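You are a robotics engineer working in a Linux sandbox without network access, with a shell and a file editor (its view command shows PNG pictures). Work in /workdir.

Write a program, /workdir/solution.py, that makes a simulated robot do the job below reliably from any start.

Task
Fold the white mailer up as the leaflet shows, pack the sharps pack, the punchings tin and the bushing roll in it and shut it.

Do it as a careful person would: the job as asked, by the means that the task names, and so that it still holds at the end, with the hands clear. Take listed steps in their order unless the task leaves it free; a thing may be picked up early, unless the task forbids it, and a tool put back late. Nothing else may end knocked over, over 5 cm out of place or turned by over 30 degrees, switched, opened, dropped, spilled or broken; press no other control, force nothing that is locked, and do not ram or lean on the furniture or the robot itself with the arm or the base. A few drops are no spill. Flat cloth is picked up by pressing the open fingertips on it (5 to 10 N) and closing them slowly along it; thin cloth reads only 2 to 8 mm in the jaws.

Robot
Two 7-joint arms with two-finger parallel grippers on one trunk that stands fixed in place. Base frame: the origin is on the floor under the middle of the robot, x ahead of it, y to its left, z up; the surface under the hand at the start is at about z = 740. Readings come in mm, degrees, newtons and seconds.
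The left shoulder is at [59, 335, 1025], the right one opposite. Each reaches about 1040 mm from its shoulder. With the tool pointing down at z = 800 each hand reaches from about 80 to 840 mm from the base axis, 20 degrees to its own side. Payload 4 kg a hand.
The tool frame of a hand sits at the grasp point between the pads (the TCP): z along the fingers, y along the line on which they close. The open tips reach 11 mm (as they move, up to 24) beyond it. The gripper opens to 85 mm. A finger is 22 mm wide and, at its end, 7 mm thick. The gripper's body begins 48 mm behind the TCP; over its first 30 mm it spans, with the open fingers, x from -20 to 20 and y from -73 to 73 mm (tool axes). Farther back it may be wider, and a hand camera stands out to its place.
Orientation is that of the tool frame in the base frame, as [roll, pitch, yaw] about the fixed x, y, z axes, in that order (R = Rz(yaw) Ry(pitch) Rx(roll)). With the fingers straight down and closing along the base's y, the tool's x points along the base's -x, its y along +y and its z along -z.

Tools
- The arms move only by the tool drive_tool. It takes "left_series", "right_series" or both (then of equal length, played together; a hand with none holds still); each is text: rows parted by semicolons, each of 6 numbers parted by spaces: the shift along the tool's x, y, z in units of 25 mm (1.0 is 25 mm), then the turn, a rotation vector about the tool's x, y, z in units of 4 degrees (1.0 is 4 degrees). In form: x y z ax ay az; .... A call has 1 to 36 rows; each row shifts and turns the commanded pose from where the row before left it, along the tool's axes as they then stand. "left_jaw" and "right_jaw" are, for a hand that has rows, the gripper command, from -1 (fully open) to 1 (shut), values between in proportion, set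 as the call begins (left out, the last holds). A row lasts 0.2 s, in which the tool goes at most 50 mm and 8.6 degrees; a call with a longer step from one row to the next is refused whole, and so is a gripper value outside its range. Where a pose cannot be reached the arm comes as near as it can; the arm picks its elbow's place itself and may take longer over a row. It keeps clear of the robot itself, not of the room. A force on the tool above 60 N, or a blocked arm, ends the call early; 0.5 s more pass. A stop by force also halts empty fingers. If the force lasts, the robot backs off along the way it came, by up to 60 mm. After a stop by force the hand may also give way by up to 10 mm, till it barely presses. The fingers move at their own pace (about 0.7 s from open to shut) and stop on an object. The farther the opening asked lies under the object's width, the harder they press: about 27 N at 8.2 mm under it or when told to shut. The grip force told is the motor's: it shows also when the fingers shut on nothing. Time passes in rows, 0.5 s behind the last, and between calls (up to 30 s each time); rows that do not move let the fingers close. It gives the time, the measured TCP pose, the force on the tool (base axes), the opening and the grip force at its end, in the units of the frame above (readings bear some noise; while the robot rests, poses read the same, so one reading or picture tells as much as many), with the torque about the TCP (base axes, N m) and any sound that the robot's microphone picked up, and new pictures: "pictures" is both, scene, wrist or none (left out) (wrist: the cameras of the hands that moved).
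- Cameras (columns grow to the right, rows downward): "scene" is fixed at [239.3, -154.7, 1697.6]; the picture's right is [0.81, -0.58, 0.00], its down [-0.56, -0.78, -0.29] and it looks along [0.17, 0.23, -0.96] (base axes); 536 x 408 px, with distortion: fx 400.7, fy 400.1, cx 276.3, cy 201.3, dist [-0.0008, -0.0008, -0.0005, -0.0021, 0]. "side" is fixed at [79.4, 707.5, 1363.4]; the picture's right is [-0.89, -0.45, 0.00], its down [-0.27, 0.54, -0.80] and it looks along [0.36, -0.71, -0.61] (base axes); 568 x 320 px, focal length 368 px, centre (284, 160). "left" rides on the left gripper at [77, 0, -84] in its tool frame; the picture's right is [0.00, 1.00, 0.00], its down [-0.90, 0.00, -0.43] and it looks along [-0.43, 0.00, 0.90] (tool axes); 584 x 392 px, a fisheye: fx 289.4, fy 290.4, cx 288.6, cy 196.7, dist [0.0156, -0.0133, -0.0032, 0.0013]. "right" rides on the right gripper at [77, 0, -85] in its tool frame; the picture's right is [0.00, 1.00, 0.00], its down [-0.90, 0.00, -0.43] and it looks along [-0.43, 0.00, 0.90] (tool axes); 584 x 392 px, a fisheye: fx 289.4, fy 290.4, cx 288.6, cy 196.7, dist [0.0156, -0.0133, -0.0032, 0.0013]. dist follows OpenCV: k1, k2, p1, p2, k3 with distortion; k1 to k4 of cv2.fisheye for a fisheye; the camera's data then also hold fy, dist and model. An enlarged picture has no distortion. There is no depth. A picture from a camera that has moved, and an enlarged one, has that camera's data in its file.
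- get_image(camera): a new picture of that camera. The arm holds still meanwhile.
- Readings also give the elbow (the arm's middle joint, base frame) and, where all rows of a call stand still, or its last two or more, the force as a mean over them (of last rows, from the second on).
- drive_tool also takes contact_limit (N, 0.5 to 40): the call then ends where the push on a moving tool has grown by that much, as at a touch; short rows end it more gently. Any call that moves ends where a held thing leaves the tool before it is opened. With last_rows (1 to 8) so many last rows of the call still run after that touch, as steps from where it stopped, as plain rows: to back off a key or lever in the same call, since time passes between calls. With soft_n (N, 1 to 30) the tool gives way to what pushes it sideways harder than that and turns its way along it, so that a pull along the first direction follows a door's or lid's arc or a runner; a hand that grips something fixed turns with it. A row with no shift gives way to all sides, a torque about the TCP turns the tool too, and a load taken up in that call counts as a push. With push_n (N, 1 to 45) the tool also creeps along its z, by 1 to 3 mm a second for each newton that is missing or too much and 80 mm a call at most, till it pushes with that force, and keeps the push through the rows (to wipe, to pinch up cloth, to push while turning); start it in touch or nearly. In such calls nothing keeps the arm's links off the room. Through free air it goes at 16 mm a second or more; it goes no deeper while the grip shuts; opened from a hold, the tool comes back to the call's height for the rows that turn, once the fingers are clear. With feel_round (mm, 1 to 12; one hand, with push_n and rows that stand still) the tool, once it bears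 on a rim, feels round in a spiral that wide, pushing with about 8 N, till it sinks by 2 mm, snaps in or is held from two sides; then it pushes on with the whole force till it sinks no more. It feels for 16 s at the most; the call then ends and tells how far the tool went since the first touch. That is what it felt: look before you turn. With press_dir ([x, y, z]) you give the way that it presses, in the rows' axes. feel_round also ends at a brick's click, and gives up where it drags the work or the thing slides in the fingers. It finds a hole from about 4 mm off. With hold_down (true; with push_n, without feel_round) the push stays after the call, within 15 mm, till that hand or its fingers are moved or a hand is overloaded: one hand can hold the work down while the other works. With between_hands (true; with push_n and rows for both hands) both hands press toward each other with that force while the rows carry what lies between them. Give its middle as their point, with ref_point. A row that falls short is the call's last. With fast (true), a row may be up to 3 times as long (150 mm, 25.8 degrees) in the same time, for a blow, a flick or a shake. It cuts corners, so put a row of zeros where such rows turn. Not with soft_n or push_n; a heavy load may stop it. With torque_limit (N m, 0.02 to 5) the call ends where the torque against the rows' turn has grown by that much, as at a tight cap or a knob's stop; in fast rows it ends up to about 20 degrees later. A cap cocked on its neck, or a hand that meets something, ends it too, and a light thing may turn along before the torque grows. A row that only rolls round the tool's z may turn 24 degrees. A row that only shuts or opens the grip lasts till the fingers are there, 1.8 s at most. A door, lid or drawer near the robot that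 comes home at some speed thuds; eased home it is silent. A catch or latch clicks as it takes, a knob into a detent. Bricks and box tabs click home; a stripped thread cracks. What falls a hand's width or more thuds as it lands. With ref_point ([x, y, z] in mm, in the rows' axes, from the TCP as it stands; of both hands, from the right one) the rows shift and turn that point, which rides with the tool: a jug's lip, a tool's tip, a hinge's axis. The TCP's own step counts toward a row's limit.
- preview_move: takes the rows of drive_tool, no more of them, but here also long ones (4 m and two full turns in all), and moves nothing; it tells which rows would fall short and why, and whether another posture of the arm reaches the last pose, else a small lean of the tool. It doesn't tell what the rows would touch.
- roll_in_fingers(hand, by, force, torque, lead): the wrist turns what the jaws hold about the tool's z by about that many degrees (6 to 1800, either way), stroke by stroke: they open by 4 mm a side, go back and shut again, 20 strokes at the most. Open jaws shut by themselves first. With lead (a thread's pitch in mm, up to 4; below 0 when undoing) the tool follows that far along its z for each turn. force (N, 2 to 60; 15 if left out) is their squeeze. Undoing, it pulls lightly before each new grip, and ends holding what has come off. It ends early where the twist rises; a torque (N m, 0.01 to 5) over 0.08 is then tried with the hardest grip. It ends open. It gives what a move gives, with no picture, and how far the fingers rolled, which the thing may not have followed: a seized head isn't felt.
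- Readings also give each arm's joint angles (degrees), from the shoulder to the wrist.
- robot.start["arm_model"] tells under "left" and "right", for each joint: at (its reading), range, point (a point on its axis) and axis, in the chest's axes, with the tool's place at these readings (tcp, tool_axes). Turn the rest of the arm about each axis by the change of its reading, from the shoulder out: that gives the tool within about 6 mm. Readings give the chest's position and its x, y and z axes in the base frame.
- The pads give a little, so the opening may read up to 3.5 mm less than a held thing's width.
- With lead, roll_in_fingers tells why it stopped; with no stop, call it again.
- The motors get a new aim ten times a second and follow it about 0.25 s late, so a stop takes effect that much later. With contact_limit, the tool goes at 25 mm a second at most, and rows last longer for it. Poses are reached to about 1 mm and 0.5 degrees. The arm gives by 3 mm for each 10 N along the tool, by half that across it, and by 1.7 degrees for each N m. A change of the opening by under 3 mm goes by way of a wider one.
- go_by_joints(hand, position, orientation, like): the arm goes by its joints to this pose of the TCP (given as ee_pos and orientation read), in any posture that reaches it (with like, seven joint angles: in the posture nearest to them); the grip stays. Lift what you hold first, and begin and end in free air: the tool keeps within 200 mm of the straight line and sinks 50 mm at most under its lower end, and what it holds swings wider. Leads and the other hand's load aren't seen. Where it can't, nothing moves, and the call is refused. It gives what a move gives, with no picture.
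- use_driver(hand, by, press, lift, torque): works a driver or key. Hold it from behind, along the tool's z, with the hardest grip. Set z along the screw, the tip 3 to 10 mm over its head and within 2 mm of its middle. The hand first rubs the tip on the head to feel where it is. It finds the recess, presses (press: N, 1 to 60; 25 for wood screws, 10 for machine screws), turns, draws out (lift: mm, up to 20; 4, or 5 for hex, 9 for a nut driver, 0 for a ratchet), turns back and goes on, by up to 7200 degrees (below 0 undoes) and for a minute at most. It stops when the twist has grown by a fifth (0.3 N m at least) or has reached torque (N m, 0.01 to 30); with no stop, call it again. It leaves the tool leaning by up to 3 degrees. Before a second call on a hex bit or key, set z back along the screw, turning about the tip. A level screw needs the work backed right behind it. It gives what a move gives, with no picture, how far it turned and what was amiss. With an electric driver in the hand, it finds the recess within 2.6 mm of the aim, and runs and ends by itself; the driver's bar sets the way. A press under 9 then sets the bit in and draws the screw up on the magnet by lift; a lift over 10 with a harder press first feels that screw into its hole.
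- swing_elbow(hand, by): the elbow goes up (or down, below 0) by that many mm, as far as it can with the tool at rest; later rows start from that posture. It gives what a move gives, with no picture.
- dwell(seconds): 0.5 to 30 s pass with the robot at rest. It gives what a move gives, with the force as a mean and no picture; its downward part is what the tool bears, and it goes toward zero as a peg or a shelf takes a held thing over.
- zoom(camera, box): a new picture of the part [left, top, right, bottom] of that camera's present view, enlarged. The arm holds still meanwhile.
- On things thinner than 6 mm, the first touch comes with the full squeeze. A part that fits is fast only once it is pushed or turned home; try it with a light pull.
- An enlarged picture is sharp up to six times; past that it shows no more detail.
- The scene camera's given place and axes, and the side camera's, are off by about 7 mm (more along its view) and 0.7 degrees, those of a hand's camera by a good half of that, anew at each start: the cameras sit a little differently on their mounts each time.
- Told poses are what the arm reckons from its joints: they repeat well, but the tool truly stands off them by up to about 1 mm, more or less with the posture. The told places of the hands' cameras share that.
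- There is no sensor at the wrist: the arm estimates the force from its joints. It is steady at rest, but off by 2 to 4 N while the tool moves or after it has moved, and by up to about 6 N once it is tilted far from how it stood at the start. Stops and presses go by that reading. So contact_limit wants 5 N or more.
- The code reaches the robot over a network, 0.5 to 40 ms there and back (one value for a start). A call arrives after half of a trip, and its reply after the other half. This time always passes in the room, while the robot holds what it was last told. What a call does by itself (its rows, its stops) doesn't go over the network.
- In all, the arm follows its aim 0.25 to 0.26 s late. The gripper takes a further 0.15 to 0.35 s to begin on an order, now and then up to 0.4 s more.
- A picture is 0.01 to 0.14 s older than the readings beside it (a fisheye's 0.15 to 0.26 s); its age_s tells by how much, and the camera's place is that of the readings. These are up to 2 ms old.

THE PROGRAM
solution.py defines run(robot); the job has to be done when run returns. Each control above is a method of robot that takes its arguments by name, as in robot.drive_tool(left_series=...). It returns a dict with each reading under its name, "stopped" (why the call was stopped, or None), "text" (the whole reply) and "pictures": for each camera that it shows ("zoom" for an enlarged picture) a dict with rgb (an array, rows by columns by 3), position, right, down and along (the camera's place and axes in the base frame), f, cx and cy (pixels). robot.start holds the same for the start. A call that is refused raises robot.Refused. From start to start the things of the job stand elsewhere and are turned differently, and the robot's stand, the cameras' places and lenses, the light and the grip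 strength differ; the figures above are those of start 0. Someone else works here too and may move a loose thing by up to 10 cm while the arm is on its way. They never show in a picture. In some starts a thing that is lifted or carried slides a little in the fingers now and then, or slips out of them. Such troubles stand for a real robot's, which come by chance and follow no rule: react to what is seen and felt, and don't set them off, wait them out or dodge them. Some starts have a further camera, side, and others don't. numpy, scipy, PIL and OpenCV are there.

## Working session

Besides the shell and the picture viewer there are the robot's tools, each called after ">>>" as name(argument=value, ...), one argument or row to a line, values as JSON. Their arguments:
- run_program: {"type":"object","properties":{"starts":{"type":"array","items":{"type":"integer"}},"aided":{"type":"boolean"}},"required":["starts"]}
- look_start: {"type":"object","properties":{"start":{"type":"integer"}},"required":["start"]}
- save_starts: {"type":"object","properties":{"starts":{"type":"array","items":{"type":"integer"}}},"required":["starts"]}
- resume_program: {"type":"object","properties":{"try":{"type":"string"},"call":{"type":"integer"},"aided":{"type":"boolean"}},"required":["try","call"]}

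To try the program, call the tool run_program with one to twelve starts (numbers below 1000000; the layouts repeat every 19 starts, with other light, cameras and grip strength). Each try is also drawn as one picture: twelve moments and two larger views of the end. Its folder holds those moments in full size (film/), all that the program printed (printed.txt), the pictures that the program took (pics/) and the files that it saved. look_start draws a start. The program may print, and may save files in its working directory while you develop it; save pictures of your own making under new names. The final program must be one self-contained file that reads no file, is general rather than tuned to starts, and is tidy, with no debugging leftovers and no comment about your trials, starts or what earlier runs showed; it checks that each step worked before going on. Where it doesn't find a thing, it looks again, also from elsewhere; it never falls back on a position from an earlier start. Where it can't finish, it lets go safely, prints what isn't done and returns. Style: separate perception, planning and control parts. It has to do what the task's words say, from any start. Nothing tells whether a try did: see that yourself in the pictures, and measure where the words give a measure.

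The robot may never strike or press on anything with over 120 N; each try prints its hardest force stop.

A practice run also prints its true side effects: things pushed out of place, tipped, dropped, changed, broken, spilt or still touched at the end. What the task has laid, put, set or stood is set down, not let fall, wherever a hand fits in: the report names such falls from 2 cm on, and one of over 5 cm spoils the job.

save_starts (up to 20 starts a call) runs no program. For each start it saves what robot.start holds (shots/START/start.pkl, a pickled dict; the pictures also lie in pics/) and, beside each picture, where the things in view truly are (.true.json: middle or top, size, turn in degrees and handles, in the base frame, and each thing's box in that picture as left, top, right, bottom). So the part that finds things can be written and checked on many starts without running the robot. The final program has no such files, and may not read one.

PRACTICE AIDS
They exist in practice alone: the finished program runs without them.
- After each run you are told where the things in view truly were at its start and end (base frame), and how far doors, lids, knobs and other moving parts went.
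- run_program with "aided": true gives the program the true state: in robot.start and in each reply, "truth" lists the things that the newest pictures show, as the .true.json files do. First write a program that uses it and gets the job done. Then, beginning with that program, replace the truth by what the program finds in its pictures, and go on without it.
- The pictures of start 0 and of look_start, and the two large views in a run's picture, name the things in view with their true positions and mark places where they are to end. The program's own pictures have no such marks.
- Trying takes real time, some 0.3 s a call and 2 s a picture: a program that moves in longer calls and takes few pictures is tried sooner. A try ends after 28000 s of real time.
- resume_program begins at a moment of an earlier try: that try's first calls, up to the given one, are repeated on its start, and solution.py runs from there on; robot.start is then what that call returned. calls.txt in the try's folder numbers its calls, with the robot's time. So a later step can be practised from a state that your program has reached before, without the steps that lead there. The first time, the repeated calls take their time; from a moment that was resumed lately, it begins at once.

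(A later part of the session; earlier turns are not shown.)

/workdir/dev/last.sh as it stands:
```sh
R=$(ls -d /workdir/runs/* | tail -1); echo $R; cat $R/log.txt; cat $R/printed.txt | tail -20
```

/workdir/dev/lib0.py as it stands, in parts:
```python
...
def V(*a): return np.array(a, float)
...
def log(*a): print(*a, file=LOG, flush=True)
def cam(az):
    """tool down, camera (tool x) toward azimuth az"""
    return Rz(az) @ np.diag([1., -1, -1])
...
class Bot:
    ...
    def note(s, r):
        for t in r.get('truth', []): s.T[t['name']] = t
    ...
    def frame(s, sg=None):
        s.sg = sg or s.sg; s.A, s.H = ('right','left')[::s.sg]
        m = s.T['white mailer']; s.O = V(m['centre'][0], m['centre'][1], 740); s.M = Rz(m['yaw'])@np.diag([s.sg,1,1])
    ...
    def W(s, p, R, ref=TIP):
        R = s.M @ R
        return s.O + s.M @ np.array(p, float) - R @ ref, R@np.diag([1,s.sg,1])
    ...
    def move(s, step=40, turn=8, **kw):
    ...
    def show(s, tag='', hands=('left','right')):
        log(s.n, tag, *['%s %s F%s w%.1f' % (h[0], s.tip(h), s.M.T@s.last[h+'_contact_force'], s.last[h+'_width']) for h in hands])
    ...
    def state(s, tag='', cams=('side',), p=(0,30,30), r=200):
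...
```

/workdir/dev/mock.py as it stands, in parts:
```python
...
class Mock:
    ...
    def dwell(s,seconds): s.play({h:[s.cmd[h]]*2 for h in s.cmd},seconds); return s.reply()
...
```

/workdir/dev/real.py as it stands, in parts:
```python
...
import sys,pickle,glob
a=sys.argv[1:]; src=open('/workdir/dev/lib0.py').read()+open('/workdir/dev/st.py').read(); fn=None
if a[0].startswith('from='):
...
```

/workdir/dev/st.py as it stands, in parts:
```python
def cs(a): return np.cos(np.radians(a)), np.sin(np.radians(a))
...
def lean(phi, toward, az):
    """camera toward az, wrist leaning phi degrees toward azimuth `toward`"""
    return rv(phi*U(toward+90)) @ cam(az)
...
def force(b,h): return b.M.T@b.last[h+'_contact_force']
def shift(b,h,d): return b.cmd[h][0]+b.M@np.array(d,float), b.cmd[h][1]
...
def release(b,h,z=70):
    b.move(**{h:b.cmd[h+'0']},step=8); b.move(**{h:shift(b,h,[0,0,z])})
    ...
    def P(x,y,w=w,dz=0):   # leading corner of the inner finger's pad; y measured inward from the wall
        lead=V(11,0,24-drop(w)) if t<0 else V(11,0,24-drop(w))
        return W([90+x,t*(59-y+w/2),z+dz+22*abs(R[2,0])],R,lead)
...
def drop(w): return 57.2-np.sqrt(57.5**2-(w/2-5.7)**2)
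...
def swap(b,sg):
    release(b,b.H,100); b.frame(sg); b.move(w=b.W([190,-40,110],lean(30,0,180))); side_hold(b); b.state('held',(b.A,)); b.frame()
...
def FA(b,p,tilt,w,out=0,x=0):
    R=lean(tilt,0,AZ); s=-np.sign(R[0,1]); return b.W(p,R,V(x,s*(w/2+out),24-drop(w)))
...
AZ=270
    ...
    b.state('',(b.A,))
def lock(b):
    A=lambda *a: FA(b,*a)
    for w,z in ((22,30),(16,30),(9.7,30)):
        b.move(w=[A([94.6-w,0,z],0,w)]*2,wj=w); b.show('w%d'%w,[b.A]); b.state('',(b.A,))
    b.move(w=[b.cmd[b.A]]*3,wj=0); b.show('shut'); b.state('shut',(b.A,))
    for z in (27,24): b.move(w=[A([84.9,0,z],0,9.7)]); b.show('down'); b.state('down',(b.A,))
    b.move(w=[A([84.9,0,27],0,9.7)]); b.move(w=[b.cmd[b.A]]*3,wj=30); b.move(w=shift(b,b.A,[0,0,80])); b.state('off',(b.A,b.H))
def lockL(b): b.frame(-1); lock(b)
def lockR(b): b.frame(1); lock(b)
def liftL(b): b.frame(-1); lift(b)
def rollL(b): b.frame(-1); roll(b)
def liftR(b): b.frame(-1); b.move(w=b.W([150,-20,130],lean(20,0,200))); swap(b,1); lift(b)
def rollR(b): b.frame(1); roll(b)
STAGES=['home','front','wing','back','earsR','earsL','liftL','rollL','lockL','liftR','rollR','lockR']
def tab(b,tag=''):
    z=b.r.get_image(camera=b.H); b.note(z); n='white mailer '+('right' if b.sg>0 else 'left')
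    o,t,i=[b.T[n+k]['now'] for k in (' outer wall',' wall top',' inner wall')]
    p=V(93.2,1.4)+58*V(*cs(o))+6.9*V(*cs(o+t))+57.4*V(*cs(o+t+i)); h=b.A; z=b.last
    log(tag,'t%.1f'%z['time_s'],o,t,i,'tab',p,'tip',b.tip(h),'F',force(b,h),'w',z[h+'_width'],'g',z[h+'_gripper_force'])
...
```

>>> resume_program(
  try="027_start1",
  call=211,
  aided=true,
)

```text
start 1: the program ran to its end; ended at 295 s after 24 calls; force stops 0; side effects: spares mailer is still touched; spares mailer right side is still touched; picture: runs/029_start1/film.png
truly, at the start (base frame, mm): white mailer middle [436.0, 151.0, 741.0], turned -84.0 degrees; sharps pack middle [722.0, -103.0, 748.0], turned 150.0 degrees; white mailer inside top [440.0, 151.0, 743.0], turned -84.0 degrees; punchings tin middle [446.0, -136.0, 749.0], turned -146.0 degrees; bushing roll middle [598.0, -12.0, 748.0], turned -139.0 degrees; white mailer left back ear middle [509.0, 275.0, 741.0], turned to 0.0 degrees (shut 90.0, open 0.0); white mailer back wall middle [523.0, 160.0, 741.0], turned to -0.0 degrees (shut 90.0, open 0.0); white mailer left outer wall middle [422.0, 273.0, 741.0], turned to -0.0 degrees (shut 90.0, open 0.0); white mailer left lid wing middle [599.0, 272.0, 741.0], turned to 0.0 degrees (shut 90.0, open 0.0); white mailer left wall top middle [419.0, 305.0, 741.0], turned to 0.0 degrees (shut 90.0, open 0.0); white mailer lid middle [609.0, 170.0, 741.0], turned to -0.0 degrees (shut 90.0, open 0.0); white mailer left inner wall middle [416.0, 336.0, 741.0], turned to 0.0 degrees (shut 90.0, open 0.0); care kit case middle [517.0, -295.0, 754.0], turned -90.0 degrees; white mailer left front ear middle [337.0, 257.0, 741.0], turned to -0.0 degrees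 (shut 90.0, open 0.0); white mailer front wall middle [348.0, 141.0, 741.0], turned to 0.0 degrees (shut 90.0, open 0.0); white mailer right back ear middle [534.0, 45.0, 741.0], turned to 0.0 degrees (shut 90.0, open 0.0)
truly, at the end (base frame, mm): white mailer middle [435.0, 155.0, 741.0], turned -85.0 degrees; sharps pack middle [722.0, -103.0, 748.0], turned 150.0 degrees; white mailer inside top [439.0, 156.0, 743.0], turned -85.0 degrees; punchings tin middle [446.0, -136.0, 749.0], turned -146.0 degrees; bushing roll middle [598.0, -12.0, 748.0], turned -139.0 degrees; white mailer right wall top middle [443.0, 65.0, 800.0], turned to 80.1 degrees (shut 90.0, open 0.0); white mailer right inner wall middle [443.0, 69.0, 772.0], turned to 99.1 degrees (shut 90.0, open 0.0); white mailer right outer wall middle [444.0, 62.0, 771.0], turned to 89.6 degrees (shut 90.0, open 0.0); white mailer right front ear middle [409.0, 62.0, 771.0], turned to 89.5 degrees (shut 90.0, open 0.0); white mailer right back ear middle [479.0, 69.0, 772.0], turned to 89.5 degrees (shut 90.0, open 0.0); white mailer front wall middle [375.0, 150.0, 770.0], turned to 87.0 degrees (shut 90.0, open 0.0); white mailer back wall middle [497.0, 161.0, 770.0], turned to 83.7 degrees (shut 90.0, open 0.0); white mailer left front ear middle [393.0, 242.0, 771.0], turned to 89.1 degrees (shut 90.0, open 0.0); white mailer left back ear middle [463.0, 249.0, 772.0], turned to 88.2 degrees (shut 90.0, open 0.0); white mailer left outer wall middle [425.0, 267.0, 764.0], turned to 49.2 degrees (shut 90.0, open 0.0); white mailer left inner wall middle [425.0, 261.0, 809.0], turned to 37.3 degrees (shut 90.0, open 0.0)
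truly, parts that move: white mailer left back ear turns from 90 (shut) to 0 (open) degrees: 0 at the start, 0 to 88.2 on the way, 88.2 at the end; white mailer back wall turns from 90 (shut) to 0 (open) degrees: -0 at the start, -0 to 85.9 on the way, 83.7 at the end; white mailer left outer wall turns from 90 (shut) to 0 (open) degrees: -0 at the start, -0 to 49.2 on the way, 49.2 at the end; white mailer left lid wing turns from 90 (shut) to 0 (open) degrees: 0 at the start, 0 to 0 on the way, 0 at the end; white mailer left wall top turns from 90 (shut) to 0 (open) degrees: 0 at the start, 0 to 0 on the way, 0 at the end; white mailer lid turns from 90 (shut) to 0 (open) degrees: -0 at the start, -0 to -0 on the way, -0 at the end; white mailer left inner wall turns from 90 (shut) to 0 (open) degrees: 0 at the start, 0 to 37.4 on the way, 37.3 at the end; white mailer left front ear turns from 90 (shut) to 0 (open) degrees: -0 at the start, -0 to 89.1 on the way, 89.1 at the end
```

```bash
cd /workdir; sh dev/last.sh
```

```text
/workdir/runs/029_start1
w24 t279.1 88.9 97.8 57.7 tab [62.7  6.8] tip [83.9 -0.3 26.7] F [-1.5  1.   2.5] w 24.1 g 0.7
w18 t280.1 89.0 96.7 64.0 tab [67.4  4.9] tip [85.4 -0.4 26.2] F [-4.1  0.7  0.7] w 20.9 g 9.3
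w13 t281.6 88.9 88.8 75.2 tab [70.5  4.8] tip [86.5 -0.5 26.8] F [-6.2  0.2  0.3] w 18.8 g 21.8
w9 t283.4 89.6 71.1 103.0 tab [80.8  4.6] tip [89.1 -0.4 28.5] F [-1.6  0.1  5.3] w 12.8 g 14.0
w0 t284.6 90.0 71.4 108.7 tab [86.8  4.2] tip [90.7 -0.5 28.2] F [-0.3 -0.7  7.5] w 9.3 g 28.1
w8 t286.5 89.7 77.6 102.7 tab [86.8  3.5] tip [90.9 -0.5 28.1] F [ 0.  -2.2 -0.6] w 9.6 g 24.0
w0 t287.4 89.7 77.6 102.7 tab [86.8  3.5] tip [90.9 -0.5 28.1] F [ 0.8 -2.7 -0.9] w 9.6 g 23.6
w12 t288.9 89.6 78.1 101.0 tab [85.6  3.5] tip [90.9 -0.4 28. ] F [-0.4  0.6 -0.2] w 12.5 g 0.1
w0 t290.2 89.7 78.7 101.7 tab [86.8  3.4] tip [91.  -0.8 28.1] F [-0.7 -1.5 -0.8] w 9.6 g 40.2
w16 t291.7 89.6 79.3 99.9 tab [85.6  3.3] tip [87.6 -0.4 25.8] F [ 0.5  1.4 -0.1] w 16.5 g 0.0
   !! ['heard: click, click']
w0 t293.1 90.0 80.0 100.4 tab [86.8  3.2] tip [90.7 -0.7 25.9] F [ 1.9 -0.2  1.2] w 9.6 g 41.1
w20 t294.6 89.6 80.1 99.1 tab [85.6  3.2] tip [85.8 -0.6 25.7] F [-0.4  1.8  0.9] w 20.3 g 0.6
== x1 235 t 294.6 [[-32, 53, -46, 123, 22, 12, 66], [16, 67, -65, 81, 62, 71, 98]]
```

```bash
cd /workdir; python - <<'E'
s=open('dev/st.py').read()
a=s.index("def lock(b)"); e=s.index("def lockL")
s=s[:a]+'''def lock(b):
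    A=lambda *a: FA(b,*a)
    for w,z in ((24,27),(18,25),(13,25),(8,26),(0,27)):
        b.move(w=[A([94.6-max(w,11),0,z],0,max(w,11))]*2,wj=w); tab(b,'w%d'%w)
    for i in range(3):
        w=b.last[b.A+'_width']
        if w<10.7: break
        b.move(w=[b.cmd[b.A]]*2,wj=w-1); tab(b,'ease'); b.move(w=[b.cmd[b.A]]*2,wj=0); tab(b,'again')
    b.move(w=[b.cmd[b.A]]*2,wj=22); P=lambda z: b.W([88.5,0,z],cam(AZ))
    b.move(w=P(72)); b.move(w=[P(72),P(68),P(66)],wj=0); tab(b,'above')
    for z in (60,57,54,51): b.move(w=P(z)); tab(b,'press')
    b.move(w=P(90)); tab(b,'off')
'''+s[e:]
open('dev/st.py','w').write(s)
E
python dev/real.py from=027:rollL lockL liftR rollR lockR
```

```text
resume 027_start1 call 150
```

>>> resume_program(
  try="027_start1",
  call=150,
  aided=true,
)

```text
start 1: the program ran to its end; ended at 300 s after 94 calls; force stops 0; side effects: spares mailer is still touched; picture: runs/030_start1/film.png
truly, at the start (base frame, mm): white mailer middle [436.0, 151.0, 741.0], turned -84.0 degrees; sharps pack middle [722.0, -103.0, 748.0], turned 150.0 degrees; white mailer inside top [440.0, 151.0, 743.0], turned -84.0 degrees; punchings tin middle [446.0, -136.0, 749.0], turned -146.0 degrees; bushing roll middle [598.0, -12.0, 748.0], turned -139.0 degrees; white mailer left back ear middle [509.0, 275.0, 741.0], turned to 0.0 degrees (shut 90.0, open 0.0); white mailer back wall middle [523.0, 160.0, 741.0], turned to -0.0 degrees (shut 90.0, open 0.0); white mailer left outer wall middle [422.0, 273.0, 741.0], turned to -0.0 degrees (shut 90.0, open 0.0); white mailer left lid wing middle [599.0, 272.0, 741.0], turned to 0.0 degrees (shut 90.0, open 0.0); white mailer left wall top middle [419.0, 305.0, 741.0],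 turned to 0.0 degrees (shut 90.0, open 0.0); white mailer lid middle [609.0, 170.0, 741.0], turned to -0.0 degrees (shut 90.0, open 0.0); white mailer left inner wall middle [416.0, 336.0, 741.0], turned to 0.0 degrees (shut 90.0, open 0.0); care kit case middle [517.0, -295.0, 754.0], turned -90.0 degrees; white mailer left front ear middle [337.0, 257.0, 741.0], turned to -0.0 degrees (shut 90.0, open 0.0); white mailer front wall middle [348.0, 141.0, 741.0], turned to 0.0 degrees (shut 90.0, open 0.0); white mailer right back ear middle [534.0, 45.0, 741.0], turned to 0.0 degrees (shut 90.0, open 0.0)
truly, at the end (base frame, mm): white mailer middle [435.0, 153.0, 741.0], turned -84.0 degrees; sharps pack middle [722.0, -103.0, 748.0], turned 150.0 degrees; white mailer inside top [439.0, 154.0, 743.0], turned -84.0 degrees; punchings tin middle [446.0, -136.0, 749.0], turned -146.0 degrees; bushing roll middle [598.0, -12.0, 748.0], turned -139.0 degrees; white mailer right wall top middle [444.0, 63.0, 800.0], turned to 86.4 degrees (shut 90.0, open 0.0); white mailer left inner wall middle [426.0, 239.0, 771.0], turned to 93.3 degrees (shut 90.0, open 0.0); white mailer left outer wall middle [426.0, 246.0, 771.0], turned to 89.5 degrees (shut 90.0, open 0.0); white mailer back wall middle [496.0, 159.0, 771.0], turned to 85.9 degrees (shut 90.0, open 0.0); white mailer front wall middle [375.0, 147.0, 770.0], turned to 87.2 degrees (shut 90.0, open 0.0); white mailer left wall top middle [426.0, 243.0, 800.0], turned to 86.0 degrees (shut 90.0, open 0.0); white mailer left back ear middle [461.0, 246.0, 771.0], turned to 89.5 degrees (shut 90.0, open 0.0); white mailer left front ear middle [392.0, 240.0, 770.0], turned to 89.5 degrees (shut 90.0, open 0.0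); white mailer right inner wall middle [443.0, 67.0, 771.0], turned to 92.9 degrees (shut 90.0, open 0.0); white mailer right outer wall middle [444.0, 60.0, 771.0], turned to 89.5 degrees (shut 90.0, open 0.0); white mailer right back ear middle [478.0, 67.0, 771.0], turned to 89.5 degrees (shut 90.0, open 0.0)
truly, parts that move: white mailer left back ear turns from 90 (shut) to 0 (open) degrees: 0 at the start, 0 to 90.9 on the way, 89.5 at the end; white mailer back wall turns from 90 (shut) to 0 (open) degrees: -0 at the start, -0 to 86.2 on the way, 85.9 at the end; white mailer left outer wall turns from 90 (shut) to 0 (open) degrees: -0 at the start, -0 to 90.5 on the way, 89.5 at the end; white mailer left lid wing turns from 90 (shut) to 0 (open) degrees: 0 at the start, 0 to 0.2 on the way, 0.2 at the end; white mailer left wall top turns from 90 (shut) to 0 (open) degrees: 0 at the start, -1 to 99.3 on the way, 86 at the end; white mailer lid turns from 90 (shut) to 0 (open) degrees: -0 at the start, -31.2 to -0 on the way, -31.2 at the end; white mailer left inner wall turns from 90 (shut) to 0 (open) degrees: 0 at the start, 0 to 109.9 on the way, 93.3 at the end; white mailer left front ear turns from 90 (shut) to 0 (open) degrees: -0 at the start, -0 to 91.2 on the way, 89.5 at the end
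```

```bash
cd /workdir; sh dev/last.sh | grep -v -e lift -e ' up '
```

```text
/workdir/runs/030_start1
   !! ['stopped in row 2 (left hand): the held thing left the tool; the commanded pose is now the measured one']
w24 t224.1 90.4 99.3 52.8 tab [59.5  7.3] tip [82.6  0.3 28.7] F [ 1.1 -0.9  5.4] w 24.4 g 2.6
w18 t225.5 89.6 98.3 61.1 tab [66.2  4.9] tip [84.8  0.8 26.6] F [-1.5 -0.5  6.3] w 21.2 g 9.6
w13 t226.5 89.0 95.2 66.1 tab [68.   4.8] tip [85.7  1.  27. ] F [-3.8 -0.1  5.6] w 20.0 g 26.4
w8 t227.9 88.8 83.6 82.9 tab [73.   4.8] tip [87.2  0.9 28.2] F [-2.3 -0.1  4.8] w 17.1 g 32.6
w0 t228.9 88.9 81.1 86.6 tab [74.2  4.8] tip [87.6  0.9 28.3] F [-2.8  1.   2.5] w 16.5 g 30.0
ease t230.3 88.9 80.7 87.1 tab [74.3  4.8] tip [87.6 -0.5 27.4] F [-3.5 -0.5  0.2] w 16.8 g 3.4
again t231.7 90.0 70.2 109.9 tab [86.8  4.3] tip [90.8 -0.2 28.2] F [ 1.1 -1.9  3.1] w 9.3 g 26.6
above t235.5 89.6 80.0 99.2 tab [85.6  3.3] tip [88.2 -0.3 65.5] F [-1.  -0.9  1.8] w 0.0 g 30.7
   !! ['heard: click, click']
press t236.2 89.6 80.9 98.3 tab [85.6  3.2] tip [88.4  0.4 61.5] F [ 0.6 -1.5  4.4] w 0.0 g 31.4
press t237.0 90.1 81.0 98.2 tab [85.6  3.1] tip [87.8  0.2 61. ] F [ 0.4 -2.  10. ] w 0.0 g 31.1
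press t237.7 90.2 81.9 97.3 tab [85.6  3. ] tip [87.6  0.2 60.7] F [ 1.  -2.8 17.1] w 0.0 g 31.1
press t238.5 90.4 85.3 94.0 tab [85.6  2.5] tip [87.3  0.4 60.4] F [ 1.8 -4.  23.6] w 0.0 g 30.4
off t239.2 89.5 86.0 93.3 tab [85.6  2.6] tip [88.5  0.2 89.6] F [-1.1 -0.9 -0.1] w 0.0 g 30.6
== lockL 179 t 239.2 [[-29, 44, -67, 114, 50, 57, 112], [8, 63, -50, 97, 47, 22, 23]]
24 hold l [-15.5   0.8   7.6] F[ 0.6 -0.4 34.3] w0.0
   # held F=88 B=84 lid=-31 LFe=90 LBe=90 RFe=90 RBe=92 Lo=90 Lt=86 Li=93 P=([434.0, 153.0, 741.0], -85.0, 0)
26 free r [165.8 -74.7   7.3] F[-1.4 -0.6  0. ] w0.0
27 side r [164.3 -67.1   0. ] F[ 2.2 -7.   3.2] w0.0
28 push r [157.4 -65.   -0.2] F[11.6 -6.8 10.6] w0.0
   # push P=([435.0, 153.0, 741.0], -84.0, 0)
   # rest Ro=17 Rt=-1
41 under r [136.7   0.1  90.9] F[-0.7  1.  -0.1] w0.0
   # under Ro=64 Rt=6 Ri=5
49 flat l [-16.2   0.8   7.6] F[-0.9 -1.4 32.5] w0.0 r [75.   0.2 44.9] F[-0.  -0.3  1.7] w53.1
   # flat Rt=84 Ri=9
52 r112 r [72.5  0.1 43. ] F[0.5 0.3 3. ] w43.2
53 r124 r [74.2  0.7 39.5] F[-0.2  0.1  2.5] w39.7
54 r136 r [75.7  0.2 35.3] F[-1.2  0.6  3.9] w39.7
55 r148 r [80.   0.7 32.4] F[ 0.1 -0.4  5.1] w28.7
   #  B=86 RFe=90 RBe=93 Rt=96 Ri=47
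== rollR 219 t 283.8 [[-33, 53, -46, 123, 22, 12, 66], [17, 67, -65, 80, 62, 72, 99]]
   !! ['stopped in row 2 (right hand): the held thing left the tool; the commanded pose is now the measured one']
w24 t285.9 89.5 97.3 56.0 tab [60.6  7.5] tip [82.4  0.6 28.5] F [-0.1  0.3  2.3] w 24.4 g 2.1
w18 t287.3 89.0 96.7 64.1 tab [67.5  4.8] tip [84.6  0.8 26.5] F [-1.2 -0.7  2.7] w 20.9 g 8.9
w13 t288.8 88.9 89.5 74.2 tab [70.3  4.8] tip [85.5  0.5 27.1] F [-3.7  0.8  3.6] w 18.8 g 23.1
w8 t290.3 89.3 72.8 100.1 tab [79.6  4.6] tip [87.9  0.8 28.6] F [-3.4  0.8  2.9] w 13.6 g 20.1
w0 t291.7 89.9 71.3 108.8 tab [86.8  4.2] tip [89.8  0.7 28.6] F [-0.7  0.4  3.3] w 9.3 g 40.8
above t296.4 89.6 78.2 100.9 tab [85.6  3.5] tip [88.3  0.5 66.4] F [-1.7 -0.5  0.7] w 0.0 g 31.6
   !! ['heard: click, click']
press t297.1 89.6 81.5 97.7 tab [85.6  3.1] tip [87.8  1.3 61.5] F [0.6 0.8 5. ] w 0.0 g 31.3
press t297.9 90.2 81.7 97.6 tab [85.7  3. ] tip [87.1  1.3 61.4] F [ 0.2 -0.3  7.3] w 0.0 g 31.2
press t298.6 90.4 81.7 97.5 tab [85.6  2.9] tip [86.8  1.3 61.3] F [ 0.4 -0.3 12.9] w 0.0 g 31.1
press t299.4 90.4 86.2 93.0 tab [85.5  2.4] tip [86.7  1.2 60.7] F [ 1.5 -1.  17.1] w 0.0 g 30.6
off t300.1 89.5 86.4 92.9 tab [85.6  2.5] tip [88.4  0.4 90.2] F [-0.9  0.3 -1.9] w 0.0 g 31.2
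== lockR 244 t 300.1 [[-32, 53, -46, 123, 22, 12, 66], [15, 62, -68, 78, 57, 77, 102]]
```

```bash
cd /workdir; cat >> dev/st.py <<'E'
def lidf(L,B=85):
    c,s=cs(L); return V(0,59+58*cs(B)[0],1.4+58*cs(B)[1]), V(0,-s,c), V(0,-c,-s)
def wfold(b,L=-27,beta=50,top=162):
    W=b.W; H,s,n=lidf(L); H=H+[82.2,0,0]; X=V(1,0,0); cb,sb=cs(beta)
    def ori(w):
        d=X*cs(w)[0]+n*cs(w)[1]; z=-(d*sb+s*cb); x=-d*cb+s*sb; return d,np.column_stack([x,np.cross(z,x),z])
    def G(w,off=0):
        d,R=ori(w); return W(H+26*d+68*s-off*R[:,2],R)
    b.move(w=[G(0,90)],wj=60); b.state('before',(b.A,)); b.move(w=[G(0)],step=25)
    b.move(w=[G(0)]*2,wj=0); b.show('pinch',[b.A])
    b.move(w=[G(a) for a in range(8,121,8)]); b.show('turned'); b.state('turned',(b.A,b.H))
    b.move(w=[G(a) for a in range(112,55,-8)]); b.move(w=[G(56)]*2,wj=38); b.move(w=[G(56,60)]); b.state('rest',(b.A,b.H))
    R=ori(0)[1]; sy=np.sign(R[:,1]@n)
    P=lambda x,y,w=38: W(H+x*X+y*n+70*s,R,V(11,sy*w/2,24-drop(w)))
    b.move(w=[P(70,50),P(55,25)])
    b.move(w=[P(20,25),P(10,29),P(0,30),P(-12,28),P(-30,26)],step=12); b.show('swept',[b.A]); b.state('swept',(b.A,))
    y=30*np.tan(np.radians(180-top))+1.5; w2=y+1.4
    b.move(w=[P(-30,y,w2)]); b.move(w=[P(-30,y,w2)]*2,wj=w2); b.r.dwell(seconds=4); b.show('pinch',[b.A]); b.state('pinch',(b.A,))
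    b.move(w=[P(-30,y,w2)]*2,wj=38); b.move(w=[P(-28,32),P(-10,34),P(0,34),P(25,34),P(70,34)],step=15); b.state('wing',(b.A,b.H))
def wingR(b): b.frame(1); b.move(w=b.W([140,20,150],lean(20,0,220))); wfold(b)
def wingL(b): b.frame(1); swap(b,-1); wfold(b)
STAGES+=['wingR','wingL']
E
python dev/real.py from=030:lockR wingR wingL
```

```text
resume 030_start1 call 244
```

>>> resume_program(
  try="030_start1",
  call=244,
  aided=true,
)

```text
start 1: the program ran to its end; ended at 376 s after 57 calls; force stops 0; side effects: spares mailer is still touched; picture: runs/031_start1/film.png
truly, at the start (base frame, mm): white mailer middle [436.0, 151.0, 741.0], turned -84.0 degrees; sharps pack middle [722.0, -103.0, 748.0], turned 150.0 degrees; white mailer inside top [440.0, 151.0, 743.0], turned -84.0 degrees; punchings tin middle [446.0, -136.0, 749.0], turned -146.0 degrees; bushing roll middle [598.0, -12.0, 748.0], turned -139.0 degrees; white mailer left back ear middle [509.0, 275.0, 741.0], turned to 0.0 degrees (shut 90.0, open 0.0); white mailer back wall middle [523.0, 160.0, 741.0], turned to -0.0 degrees (shut 90.0, open 0.0); white mailer left outer wall middle [422.0, 273.0, 741.0], turned to -0.0 degrees (shut 90.0, open 0.0); white mailer left lid wing middle [599.0, 272.0, 741.0], turned to 0.0 degrees (shut 90.0, open 0.0); white mailer left wall top middle [419.0, 305.0, 741.0], turned to 0.0 degrees (shut 90.0, open 0.0); white mailer lid middle [609.0, 170.0, 741.0], turned to -0.0 degrees (shut 90.0, open 0.0); white mailer left inner wall middle [416.0, 336.0, 741.0], turned to 0.0 degrees (shut 90.0, open 0.0); care kit case middle [517.0, -295.0, 754.0], turned -90.0 degrees; white mailer left front ear middle [337.0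, 257.0, 741.0], turned to -0.0 degrees (shut 90.0, open 0.0); white mailer front wall middle [348.0, 141.0, 741.0], turned to 0.0 degrees (shut 90.0, open 0.0); white mailer right back ear middle [534.0, 45.0, 741.0], turned to 0.0 degrees (shut 90.0, open 0.0)
truly, at the end (base frame, mm): white mailer middle [435.0, 153.0, 741.0], turned -84.0 degrees; sharps pack middle [722.0, -103.0, 748.0], turned 150.0 degrees; white mailer inside top [439.0, 154.0, 743.0], turned -84.0 degrees; punchings tin middle [446.0, -136.0, 749.0], turned -146.0 degrees; bushing roll middle [598.0, -12.0, 748.0], turned -139.0 degrees; white mailer right inner wall middle [443.0, 67.0, 771.0], turned to 92.9 degrees (shut 90.0, open 0.0); white mailer right outer wall middle [444.0, 60.0, 771.0], turned to 89.5 degrees (shut 90.0, open 0.0); white mailer back wall middle [496.0, 159.0, 771.0], turned to 85.6 degrees (shut 90.0, open 0.0); white mailer front wall middle [374.0, 147.0, 770.0], turned to 87.1 degrees (shut 90.0, open 0.0); white mailer right wall top middle [444.0, 63.0, 800.0], turned to 86.4 degrees (shut 90.0, open 0.0); white mailer right front ear middle [409.0, 60.0, 770.0], turned to 89.5 degrees (shut 90.0, open 0.0); white mailer left lid wing middle [500.0, 241.0, 861.0], turned to 92.9 degrees (shut 90.0, open 0.0); white mailer left inner wall middle [426.0, 239.0, 771.0], turned to 93.3 degrees (shut 90.0, open 0.0); white mailer left outer wall middle [425.0, 246.0, 771.0], turned to 89.5 degrees (shut 90.0, open 0.0); white mailer left wall top middle [426.0, 243.0, 800.0], turned to 86.0 degrees (shut 90.0, open 0.0); white mailer left back ear middle [460.0, 246.0, 771.0], turned to 89.5 degrees (shut 90.0, open 0.0)
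truly, parts that move: white mailer left back ear turns from 90 (shut) to 0 (open) degrees: 0 at the start, 0 to 90.9 on the way, 89.5 at the end; white mailer back wall turns from 90 (shut) to 0 (open) degrees: -0 at the start, -0 to 86.2 on the way, 85.6 at the end; white mailer left outer wall turns from 90 (shut) to 0 (open) degrees: -0 at the start, -0 to 90.4 on the way, 89.5 at the end; white mailer left lid wing turns from 90 (shut) to 0 (open) degrees: 0 at the start, 0 to 159.6 on the way, 92.9 at the end; white mailer left wall top turns from 90 (shut) to 0 (open) degrees: 0 at the start, 0 to 99.3 on the way, 86 at the end; white mailer lid turns from 90 (shut) to 0 (open) degrees: -0 at the start, -31.2 to -0 on the way, -28.3 at the end; white mailer left inner wall turns from 90 (shut) to 0 (open) degrees: 0 at the start, 0 to 109.9 on the way, 93.3 at the end; white mailer left front ear turns from 90 (shut) to 0 (open) degrees: -0 at the start, -0 to 90 on the way, 89.5 at the end
```

```bash
cd /workdir; sh dev/last.sh
```

```text
/workdir/runs/031_start1
   # before F=87 B=86 lid=-31 RFe=90 RBe=90 Li=93 Ro=90 Rt=86 Ri=93 Rw=12 P=([435.0, 153.0, 741.0], -84.0, 0)
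5 pinch r [107.8  94.7 120.6] F[-0.3 -2.  -0.1] w3.2
6 turned l [-15.9   0.2   7.5] F[-1.8 -1.1 33.8] w0.0 r [ 69.8  75.  131.7] F[ 4.1 -0.6  1.2] w2.9
   # turned lid=-25 LBe=90 Lo=90 Lt=86 Rw=120 P=([434.0, 153.0, 741.0], -85.0, 0)
   # rest B=85 lid=-26 Rw=56 P=([435.0, 153.0, 741.0], -84.0, 0)
15 swept r [ 57.3  86.1 117.5] F[ 0.8 -0.1 -1.1] w38.0
   # swept lid=-29 Rw=133
18 pinch r [ 59.6  88.4 117.6] F[ 1.4  0.9 -0.6] w11.3
   # pinch lid=-22 Rw=164
   # wing lid=-25 Rw=96
== wingR 268 t 333.3 [[-32, 53, -46, 123, 22, 12, 66], [-18, 80, -74, 69, 17, 66, 54]]
32 hold r [-15.3   1.3   7.8] F[ 3.4 -0.4 32.8] w0.0
   # held 
   # before 
37 pinch l [107.8  94.9 120.1] F[ 0.6 -0.3  2.2] w2.9
38 turned l [ 69.2  74.6 130.9] F[ 0.6 -1.4  3.9] w3.2 r [-14.9   0.2   7.8] F[ 3.1 -0.6 33.2] w0.0
   # turned B=86 lid=-24 Lw=120 P=([434.0, 153.0, 741.0], -84.0, 0)
   # rest Lw=56 P=([435.0, 153.0, 741.0], -84.0, 0)
47 swept l [ 58.1  85.4 117.3] F[ 3.1 -1.5  1.3] w38.0
   # swept lid=-30 Lw=132
50 pinch l [ 59.6  88.  117.2] F[ 0.3 -0.2  2.8] w13.3
   # pinch lid=-24 Lw=160
   # wing Lw=93
== wingL 301 t 375.9 [[-52, 68, -55, 78, 1, 78, 81], [10, 61, -47, 97, 38, 20, 30]]
```

```bash
cd /workdir; cat >> dev/st.py <<'E'
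def tuck(b,L=-30,beta=55):
    b.frame(-1); W=b.W; H,s,n=lidf(L); H=H+114.7*s; X=V(1,0,0); cb,sb=cs(beta)
    def G(T,off=0):
        t=s*cs(T)[0]+n*cs(T)[1]; z=-(X*sb+t*cb); x=-X*cb+t*sb
        return W(H+33*t+5*X-off*z,np.column_stack([x,np.cross(z,x),z]))
    p,R=G(0,90)
    b.move(w=[shift(b,b.A,s*120),G(0,80)],wj=60); b.move(w=[G(0)],step=25); b.move(w=[G(0)]*2,wj=0); b.show('pinch',[b.A])
    b.move(w=[G(a) for a in range(8,105,8)]); b.show('turned'); b.state('turned',(b.A,'side')); log(b.last['left_joint angles'])
    b.move(w=[G(a) for a in range(96,47,-8)]); b.move(w=[G(48)]*2,wj=38); b.move(w=[G(48,70)]); b.state('rest',(b.A,'side'))
    b.move(w=W([190,-20,200],lean(20,0,270))); release(b,b.H,130)
def pack(b):
    b.frame(1); W=b.W; h='right'
    for name,wd,x,y in (('sharps pack',38,0,2),('punchings tin',48,-22,-17),('bushing roll',44,26,-17)):
        b.note(b.r.get_image(camera='scene')); t=b.T[name]; p=b.M.T@(V(*t['centre'])-b.O); az=t['yaw']-b.T['white mailer']['yaw']
        az=(az-90)%180+90 if wd==38 else 200; az2=180 if wd==38 else 270
        P=lambda x,y,z,az,w=wd: W([x,y,z],cam(az),V(0,0,24-drop(w)))
        b.move(w=[P(p[0],p[1],130,az)],wj=wd+24); b.r.get_image(camera=h); F0=force(b,h); b.move(w=[P(p[0],p[1],4,az)])
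        b.move(w=[b.cmd[h]]*2,wj=0); b.move(w=[P(p[0],p[1],100,az)]); b.show(name,[h]); log(F0)
        b.move(w=[P(170,-50,100,az2),P(x,y-15,100,az2),P(x,y,75,az2)]); b.move(w=[P(x,y,12,az2)],step=25); b.show('in',[h])
        b.move(w=[P(x,y,6,az2)]); b.show('down',[h]); b.move(w=[b.cmd[h]]*2,wj=wd+6); b.show('open',[h])
        if wd==38:
            b.move(w=[P(x,y,32,az2)]); b.move(w=[P(x,y,32,az2,0),P(x,y,32,az2,0),P(x,y,32,az2,0),P(x,-28,30,az2,0)],wj=0); b.move(w=[P(x,-28,14,az2,0),P(x,3,12,az2,0),P(x,-2,14,az2,0)],step=10); b.show('pushed',[h])
        if wd==48:
            b.move(w=[P(x,y,32,az2)]); b.move(w=[P(x,y,32,az2,0)]*3+[P(x+38,y,30,az2,0)],wj=0); b.move(w=[P(x+38,y,11,az2,0),P(-12,y,11,az2,0),P(-5,y,14,az2,0)],step=10); b.show('pushed',[h])
        b.move(w=[shift(b,h,[0,0,90]),P(x,-30,110,az2)]); b.state('',(h,)); log([(n,b.M.T@(V(*b.T[n]['centre'])-b.O)) for n in ('sharps pack','punchings tin','bushing roll')])
        b.move(w=[P(170,-50,120,az2)])
def rim(b):
    b.frame(1); W=b.W; h='left'; R=lean(25,180,180); ref=V(-6,0,24-drop(80)); P=lambda z: W([-94.6,0,z],R,ref)
    b.move(left=[W([-150,0,150],lean(25,180,0)),W([-150,0,150],lean(25,180,90)),W([-140,0,120],R,ref),W([-105,0,75],R,ref),P(66)],hj=80); b.cmd[h+'0']=b.cmd[h]; b.show('above',[h]); F0=force(b,h)
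    b.move(left=P(51),step=6)
    for i in range(3):
        e=force(b,h)-F0-V(0,0,30)
        if np.abs(e/[1.5,1.5,4]).max()<1: break
        b.move(**{h:shift(b,h,e/[1.5,1.5,2.6])}, step=6)
    b.show('hold',[h]); b.state('rim',(h,'side'))
def shut(b,r=30,x=10):
    b.frame(1); W=b.W; R=cam(180); h='right'; w=46
    def K(L,T):
        H,s,n=lidf(L,84); _,t,m=lidf(L+T)
        return W(H+114.7*s+r*t-(1.4+3.5*abs(t[2]))*m+[x,0,0],R,V(0,-w/2-3.5,24-drop(w)))
    b.move(w=[W([150,0,250],R),W([x,150,250],R),K(-42,45)],wj=w); b.state('behind',('side','left'))
    b.move(w=[K(L,48) for L in range(-30,11,10)]); b.show('10'); b.state('10',('side','left'))
    b.move(w=[K(L,50) for L in range(15,51,5)]); b.show('50'); b.state('50',('side','left'))
    b.move(w=[K(L,T) for L,T in ((51,60),(52,70),(53,80),(55,90),(57,100))]); b.show('57'); b.state('57',('side','left'))
    for L,T in ((62,102),(66,102),(70,100),(73,98)):
        b.move(w=[K(L,T)]); b.show(str(L)); b.state('',('side','left'))
STAGES+=['tuck','pack','rim','shut']
E
python dev/real.py from=031:wingL tuck pack rim shut
```

```text
resume 031_start1 call 301
```

>>> resume_program(
  try="031_start1",
  call=301,
  aided=true,
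)

```text
start 1: the program ran to its end; ended at 444 s after 51 calls; force stops 1, the hardest at 60 N; side effects: spares mailer back is still touched; spares mailer lid is still touched; picture: runs/032_start1/film.png
truly, at the start (base frame, mm): white mailer middle [436.0, 151.0, 741.0], turned -84.0 degrees; sharps pack middle [722.0, -103.0, 748.0], turned 150.0 degrees; white mailer inside top [440.0, 151.0, 743.0], turned -84.0 degrees; punchings tin middle [446.0, -136.0, 749.0], turned -146.0 degrees; bushing roll middle [598.0, -12.0, 748.0], turned -139.0 degrees; white mailer left back ear middle [509.0, 275.0, 741.0], turned to 0.0 degrees (shut 90.0, open 0.0); white mailer back wall middle [523.0, 160.0, 741.0], turned to -0.0 degrees (shut 90.0, open 0.0); white mailer left outer wall middle [422.0, 273.0, 741.0], turned to -0.0 degrees (shut 90.0, open 0.0); white mailer left lid wing middle [599.0, 272.0, 741.0], turned to 0.0 degrees (shut 90.0, open 0.0); white mailer left wall top middle [419.0, 305.0, 741.0], turned to 0.0 degrees (shut 90.0, open 0.0); white mailer lid middle [609.0, 170.0, 741.0], turned to -0.0 degrees (shut 90.0, open 0.0); white mailer left inner wall middle [416.0, 336.0, 741.0], turned to 0.0 degrees (shut 90.0, open 0.0); care kit case middle [517.0, -295.0, 754.0], turned -90.0 degrees; white mailer left front ear middle [337.0, 257.0, 741.0], turned to -0.0 degrees (shut 90.0, open 0.0); white mailer front wall middle [348.0, 141.0, 741.0], turned to 0.0 degrees (shut 90.0, open 0.0); white mailer right back ear middle [534.0, 45.0, 741.0], turned to 0.0 degrees (shut 90.0, open 0.0)
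truly, at the end (base frame, mm): white mailer middle [640.0, 91.0, 783.0], turned -151.0 degrees; sharps pack middle [465.0, 154.0, 748.0], turned 87.0 degrees; white mailer inside top [642.0, 88.0, 781.0], turned -151.0 degrees; punchings tin middle [414.0, 190.0, 749.0], turned -75.0 degrees; bushing roll middle [588.0, -34.0, 748.0], turned -118.0 degrees; white mailer right wall top middle [581.0, 12.0, 824.0], turned to 91.8 degrees (shut 90.0, open 0.0); white mailer right inner wall middle [575.0, 31.0, 803.0], turned to 87.5 degrees (shut 90.0, open 0.0); white mailer right outer wall middle [568.0, 28.0, 803.0], turned to 89.5 degrees (shut 90.0, open 0.0); white mailer right lid wing middle [639.0, -70.0, 809.0], turned to 96.3 degrees (shut 90.0, open 0.0); white mailer back wall middle [672.0, 35.0, 760.0], turned to 84.6 degrees (shut 90.0, open 0.0); white mailer right front ear middle [559.0, 50.0, 824.0], turned to 89.5 degrees (shut 90.0, open 0.0); white mailer lid middle [710.0, -34.0, 789.0], turned to -30.1 degrees (shut 90.0, open 0.0); white mailer front wall middle [629.0, 110.0, 844.0], turned to 91.3 degrees (shut 90.0, open 0.0); white mailer tuck flap middle [744.0, -94.0, 820.0], turned to 49.4 degrees (shut 90.0, open 0.0); white mailer left back ear middle [741.0, 95.0, 780.0], turned to 89.5 degrees (shut 90.0, open 0.0); white mailer left inner wall middle [726.0, 115.0, 805.0], turned to 93.2 degrees (shut 90.0, open 0.0)
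truly, parts that move: white mailer left back ear turns from 90 (shut) to 0 (open) degrees: 0 at the start, 0 to 89.5 on the way, 89.5 at the end; white mailer back wall turns from 90 (shut) to 0 (open) degrees: -0 at the start, -0 to 86.2 on the way, 84.6 at the end; white mailer left outer wall turns from 90 (shut) to 0 (open) degrees: -0 at the start, -0 to 89.5 on the way, 89.5 at the end; white mailer left lid wing turns from 90 (shut) to 0 (open) degrees: 0 at the start, 0 to 159.6 on the way, 92.7 at the end; white mailer left wall top turns from 90 (shut) to 0 (open) degrees: 0 at the start, 0 to 86 on the way, 86 at the end; white mailer lid turns from 90 (shut) to 0 (open) degrees: -0 at the start, -71.2 to -0 on the way, -30.1 at the end; white mailer left inner wall turns from 90 (shut) to 0 (open) degrees: 0 at the start, 0 to 93.3 on the way, 93.2 at the end; white mailer left front ear turns from 90 (shut) to 0 (open) degrees: -0 at the start, -0 to 89.5 on the way, 89.5 at the end
```

```bash
cd /workdir; sh dev/last.sh
```

```text
/workdir/runs/032_start1
3 pinch l [  5.7 138.3 187.5] F[-0.2 -2.2  1.7] w2.9
4 turned l [  5.6  88.5 167.8] F[ 2.5 -5.2  1.3] w3.2 r [-15.1   0.5   7.8] F[ 1.6 -1.3 33.8] w0.0
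   # turned F=87 B=84 lid=-25 tuck=104 RFe=90 Lo=90 Li=93 Ro=90 Rt=86 Ri=93 Lw=93 Rw=96 P=([435.0, 153.0, 741.0], -84.0, 0)
[-62.6, 83.9, -62.8, 137.9, 39.5, -29.4, 136.1]
   # rest B=85 tuck=50 Lt=86
== tuck 315 t 396.0 [[-74, 50, -95, 111, 35, 68, 143], [5, 51, -59, 90, 30, 40, 32]]
18 sharps pack r [282.7 260.7  99.4] F[-1.3  0.3 -0.5] w38.0
[-0.3  1.1  0.7]
20 in r [-0.6  3.8 11.8] F[-0.7  0.5  0. ] w38.0
21 down r [-0.6  2.9  5.3] F[-1.4  0.4  0.8] w38.0
22 open r [-0.6  2.9  5.4] F[-1.1  0.1  1.2] w43.5
25 pushed r [-0.8 -0.4 14.8] F[ 0.1  0.5 -1.8] w0.0
   #  F=91 lid=-28 LFe=90 Rw=82 P=([593.0, 123.0, 741.0], -141.0, 0)
[('sharps pack', array([ 1.3, 31. ,  8. ])), ('punchings tin', array([287.7, -18.2,   9. ])), ('bushing roll', array([181.3, 146.8,   8. ]))]
32 punchings tin r [287.6 -15.8  98.8] F[-1.2 -0.8 -0.6] w47.3
[-0.8 -0.  -1. ]
34 in r [-22.5 -15.9  10.4] F[-1.   0.2  0.6] w47.3
35 down r [-22.3 -15.4   4.3] F[-1.2  0.9  1.3] w47.3
36 open r [-22.3 -15.4   4.4] F[-0.3  0.5  1. ] w53.9
39 pushed r [ -5.8 -15.3  15.6] F[-1.8  0.6 -2.8] w0.0
   #  
[('sharps pack', array([ 1.3, 31. ,  8. ])), ('punchings tin', array([-39.9, -15.9,   9. ])), ('bushing roll', array([181.3, 146.8,   8. ]))]
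   !! ['stops so far: 1, the hardest at 60 N', 'stopped in row 1 (right hand): the force on the tool passed its limit at 60 N (the readings are from after the stop); the commanded pose is now the measured one']
STOP stopped in row 1 (right hand): the force on the tool passed its limit at 60 N (the readings are from after the stop); the commanded pose is now the measured one
[-74.0, 50.3, -95.4, 111.2, 34.6, 67.8, 142.8] [13.2, 63.9, -40.9, 63.3, 40.9, 64.0, 62.7]
```

View /workdir/runs/032_start1/film.png

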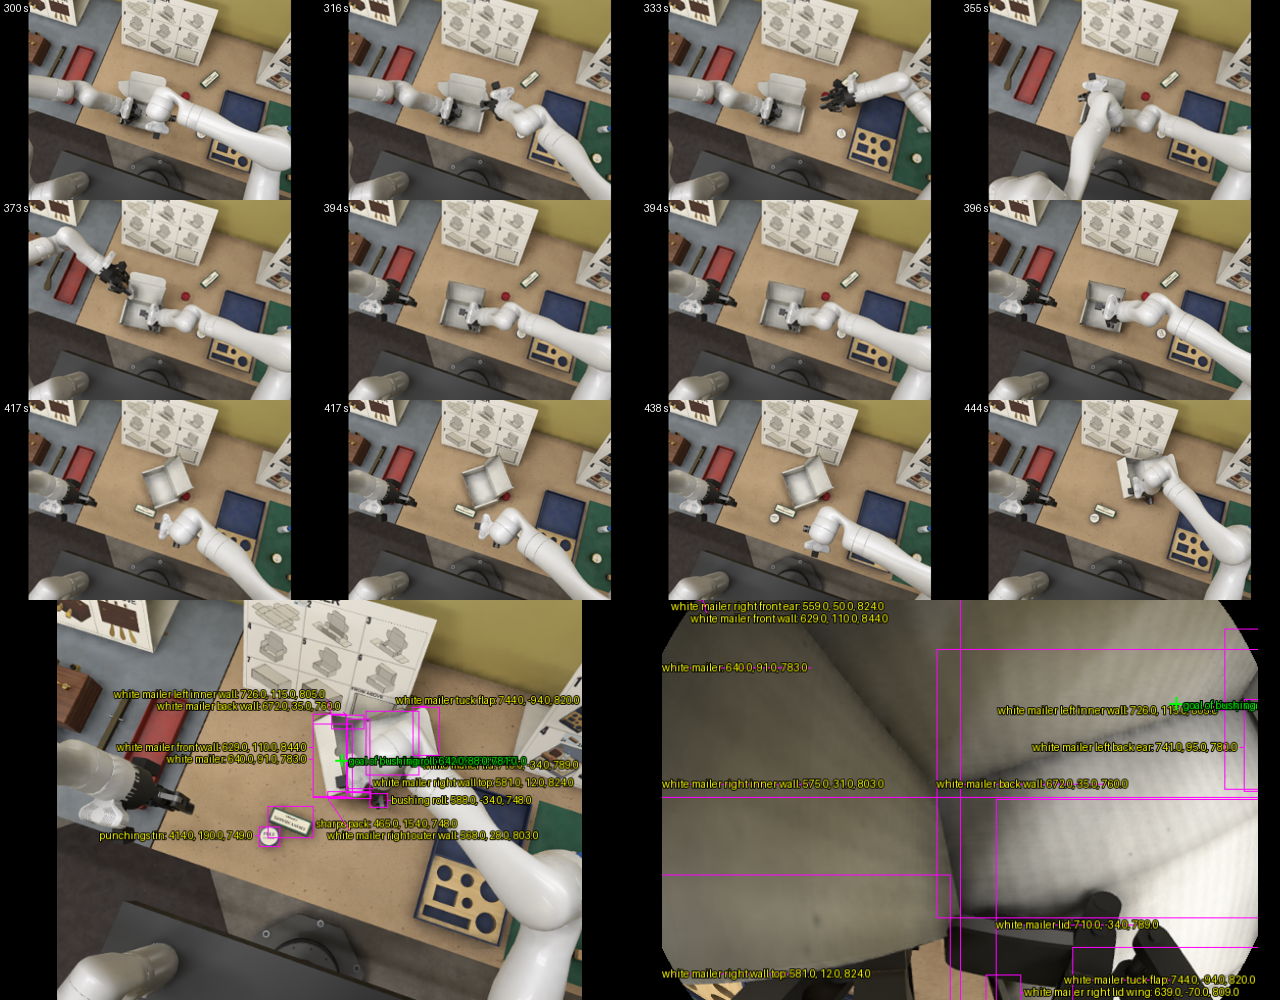

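```bash
cd /workdir; python - <<'E'
s=open('dev/st.py').read()
s=s.replace("    b.frame(1); W=b.W; h='right'\n    for name","    b.frame(1); W=b.W; h='right'; b.move(w=W([170,-60,130],cam(180)))\n    for name")
open('dev/st.py','w').write(s)
E
python dev/real.py from=032:tuck pack rim shut
```

```text
resume 032_start1 call 315
```

>>> resume_program(
  try="032_start1",
  call=315,
  aided=true,
)

```text
start 1: the program ran to its end; ended at 480 s after 55 calls; force stops 0; side effects: spares mailer left side is still touched; spares mailer left roll is still touched; picture: runs/033_start1/film.png
truly, at the start (base frame, mm): white mailer middle [436.0, 151.0, 741.0], turned -84.0 degrees; sharps pack middle [722.0, -103.0, 748.0], turned 150.0 degrees; white mailer inside top [440.0, 151.0, 743.0], turned -84.0 degrees; punchings tin middle [446.0, -136.0, 749.0], turned -146.0 degrees; bushing roll middle [598.0, -12.0, 748.0], turned -139.0 degrees; white mailer left back ear middle [509.0, 275.0, 741.0], turned to 0.0 degrees (shut 90.0, open 0.0); white mailer back wall middle [523.0, 160.0, 741.0], turned to -0.0 degrees (shut 90.0, open 0.0); white mailer left outer wall middle [422.0, 273.0, 741.0], turned to -0.0 degrees (shut 90.0, open 0.0); white mailer left lid wing middle [599.0, 272.0, 741.0], turned to 0.0 degrees (shut 90.0, open 0.0); white mailer left wall top middle [419.0, 305.0, 741.0], turned to 0.0 degrees (shut 90.0, open 0.0); white mailer lid middle [609.0, 170.0, 741.0], turned to -0.0 degrees (shut 90.0, open 0.0); white mailer left inner wall middle [416.0, 336.0, 741.0], turned to 0.0 degrees (shut 90.0, open 0.0); care kit case middle [517.0, -295.0, 754.0], turned -90.0 degrees; white mailer left front ear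 middle [337.0, 257.0, 741.0], turned to -0.0 degrees (shut 90.0, open 0.0); white mailer front wall middle [348.0, 141.0, 741.0], turned to 0.0 degrees (shut 90.0, open 0.0); white mailer right back ear middle [534.0, 45.0, 741.0], turned to 0.0 degrees (shut 90.0, open 0.0)
truly, at the end (base frame, mm): white mailer middle [434.0, 150.0, 741.0], turned -84.0 degrees; sharps pack middle [461.0, 154.0, 751.0], turned 96.0 degrees; white mailer inside top [438.0, 150.0, 743.0], turned -84.0 degrees; punchings tin middle [413.0, 193.0, 752.0], turned -75.0 degrees; bushing roll middle [453.0, -24.0, 748.0], turned -98.0 degrees; white mailer left wall top middle [425.0, 239.0, 800.0], turned to 86.0 degrees (shut 90.0, open 0.0); white mailer left outer wall middle [425.0, 242.0, 771.0], turned to 90.3 degrees (shut 90.0, open 0.0); white mailer left inner wall middle [425.0, 235.0, 771.0], turned to 93.2 degrees (shut 90.0, open 0.0); white mailer left lid wing middle [502.0, 238.0, 860.0], turned to 92.9 degrees (shut 90.0, open 0.0); white mailer tuck flap middle [550.0, 162.0, 921.0], turned to 49.6 degrees (shut 90.0, open 0.0); white mailer front wall middle [374.0, 143.0, 770.0], turned to 87.1 degrees (shut 90.0, open 0.0); white mailer back wall middle [496.0, 156.0, 771.0], turned to 84.7 degrees (shut 90.0, open 0.0); white mailer lid middle [528.0, 159.0, 848.0], turned to -26.1 degrees (shut 90.0, open 0.0); white mailer right lid wing middle [519.0, 78.0, 860.0], turned to 95.7 degrees (shut 90.0, open 0.0); white mailer right inner wall middle [443.0, 64.0, 771.0], turned to 92.9 degrees (shut 90.0, open 0.0); white mailer right wall top middle [444.0, 60.0, 800.0], turned to 86.4 degrees (shut 90.0, open 0.0)
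truly, parts that move: white mailer left back ear turns from 90 (shut) to 0 (open) degrees: 0 at the start, 0 to 89.9 on the way, 89.9 at the end; white mailer back wall turns from 90 (shut) to 0 (open) degrees: -0 at the start, -0 to 85.6 on the way, 84.7 at the end; white mailer left outer wall turns from 90 (shut) to 0 (open) degrees: -0 at the start, -0 to 90.3 on the way, 90.3 at the end; white mailer left lid wing turns from 90 (shut) to 0 (open) degrees: 0 at the start, 0 to 92.9 on the way, 92.9 at the end; white mailer left wall top turns from 90 (shut) to 0 (open) degrees: 0 at the start, 0 to 86 on the way, 86 at the end; white mailer lid turns from 90 (shut) to 0 (open) degrees: -0 at the start, -26.2 to -0 on the way, -26.1 at the end; white mailer left inner wall turns from 90 (shut) to 0 (open) degrees: 0 at the start, 0 to 93.3 on the way, 93.2 at the end; white mailer left front ear turns from 90 (shut) to 0 (open) degrees: -0 at the start, -0 to 89.9 on the way, 89.9 at the end
```

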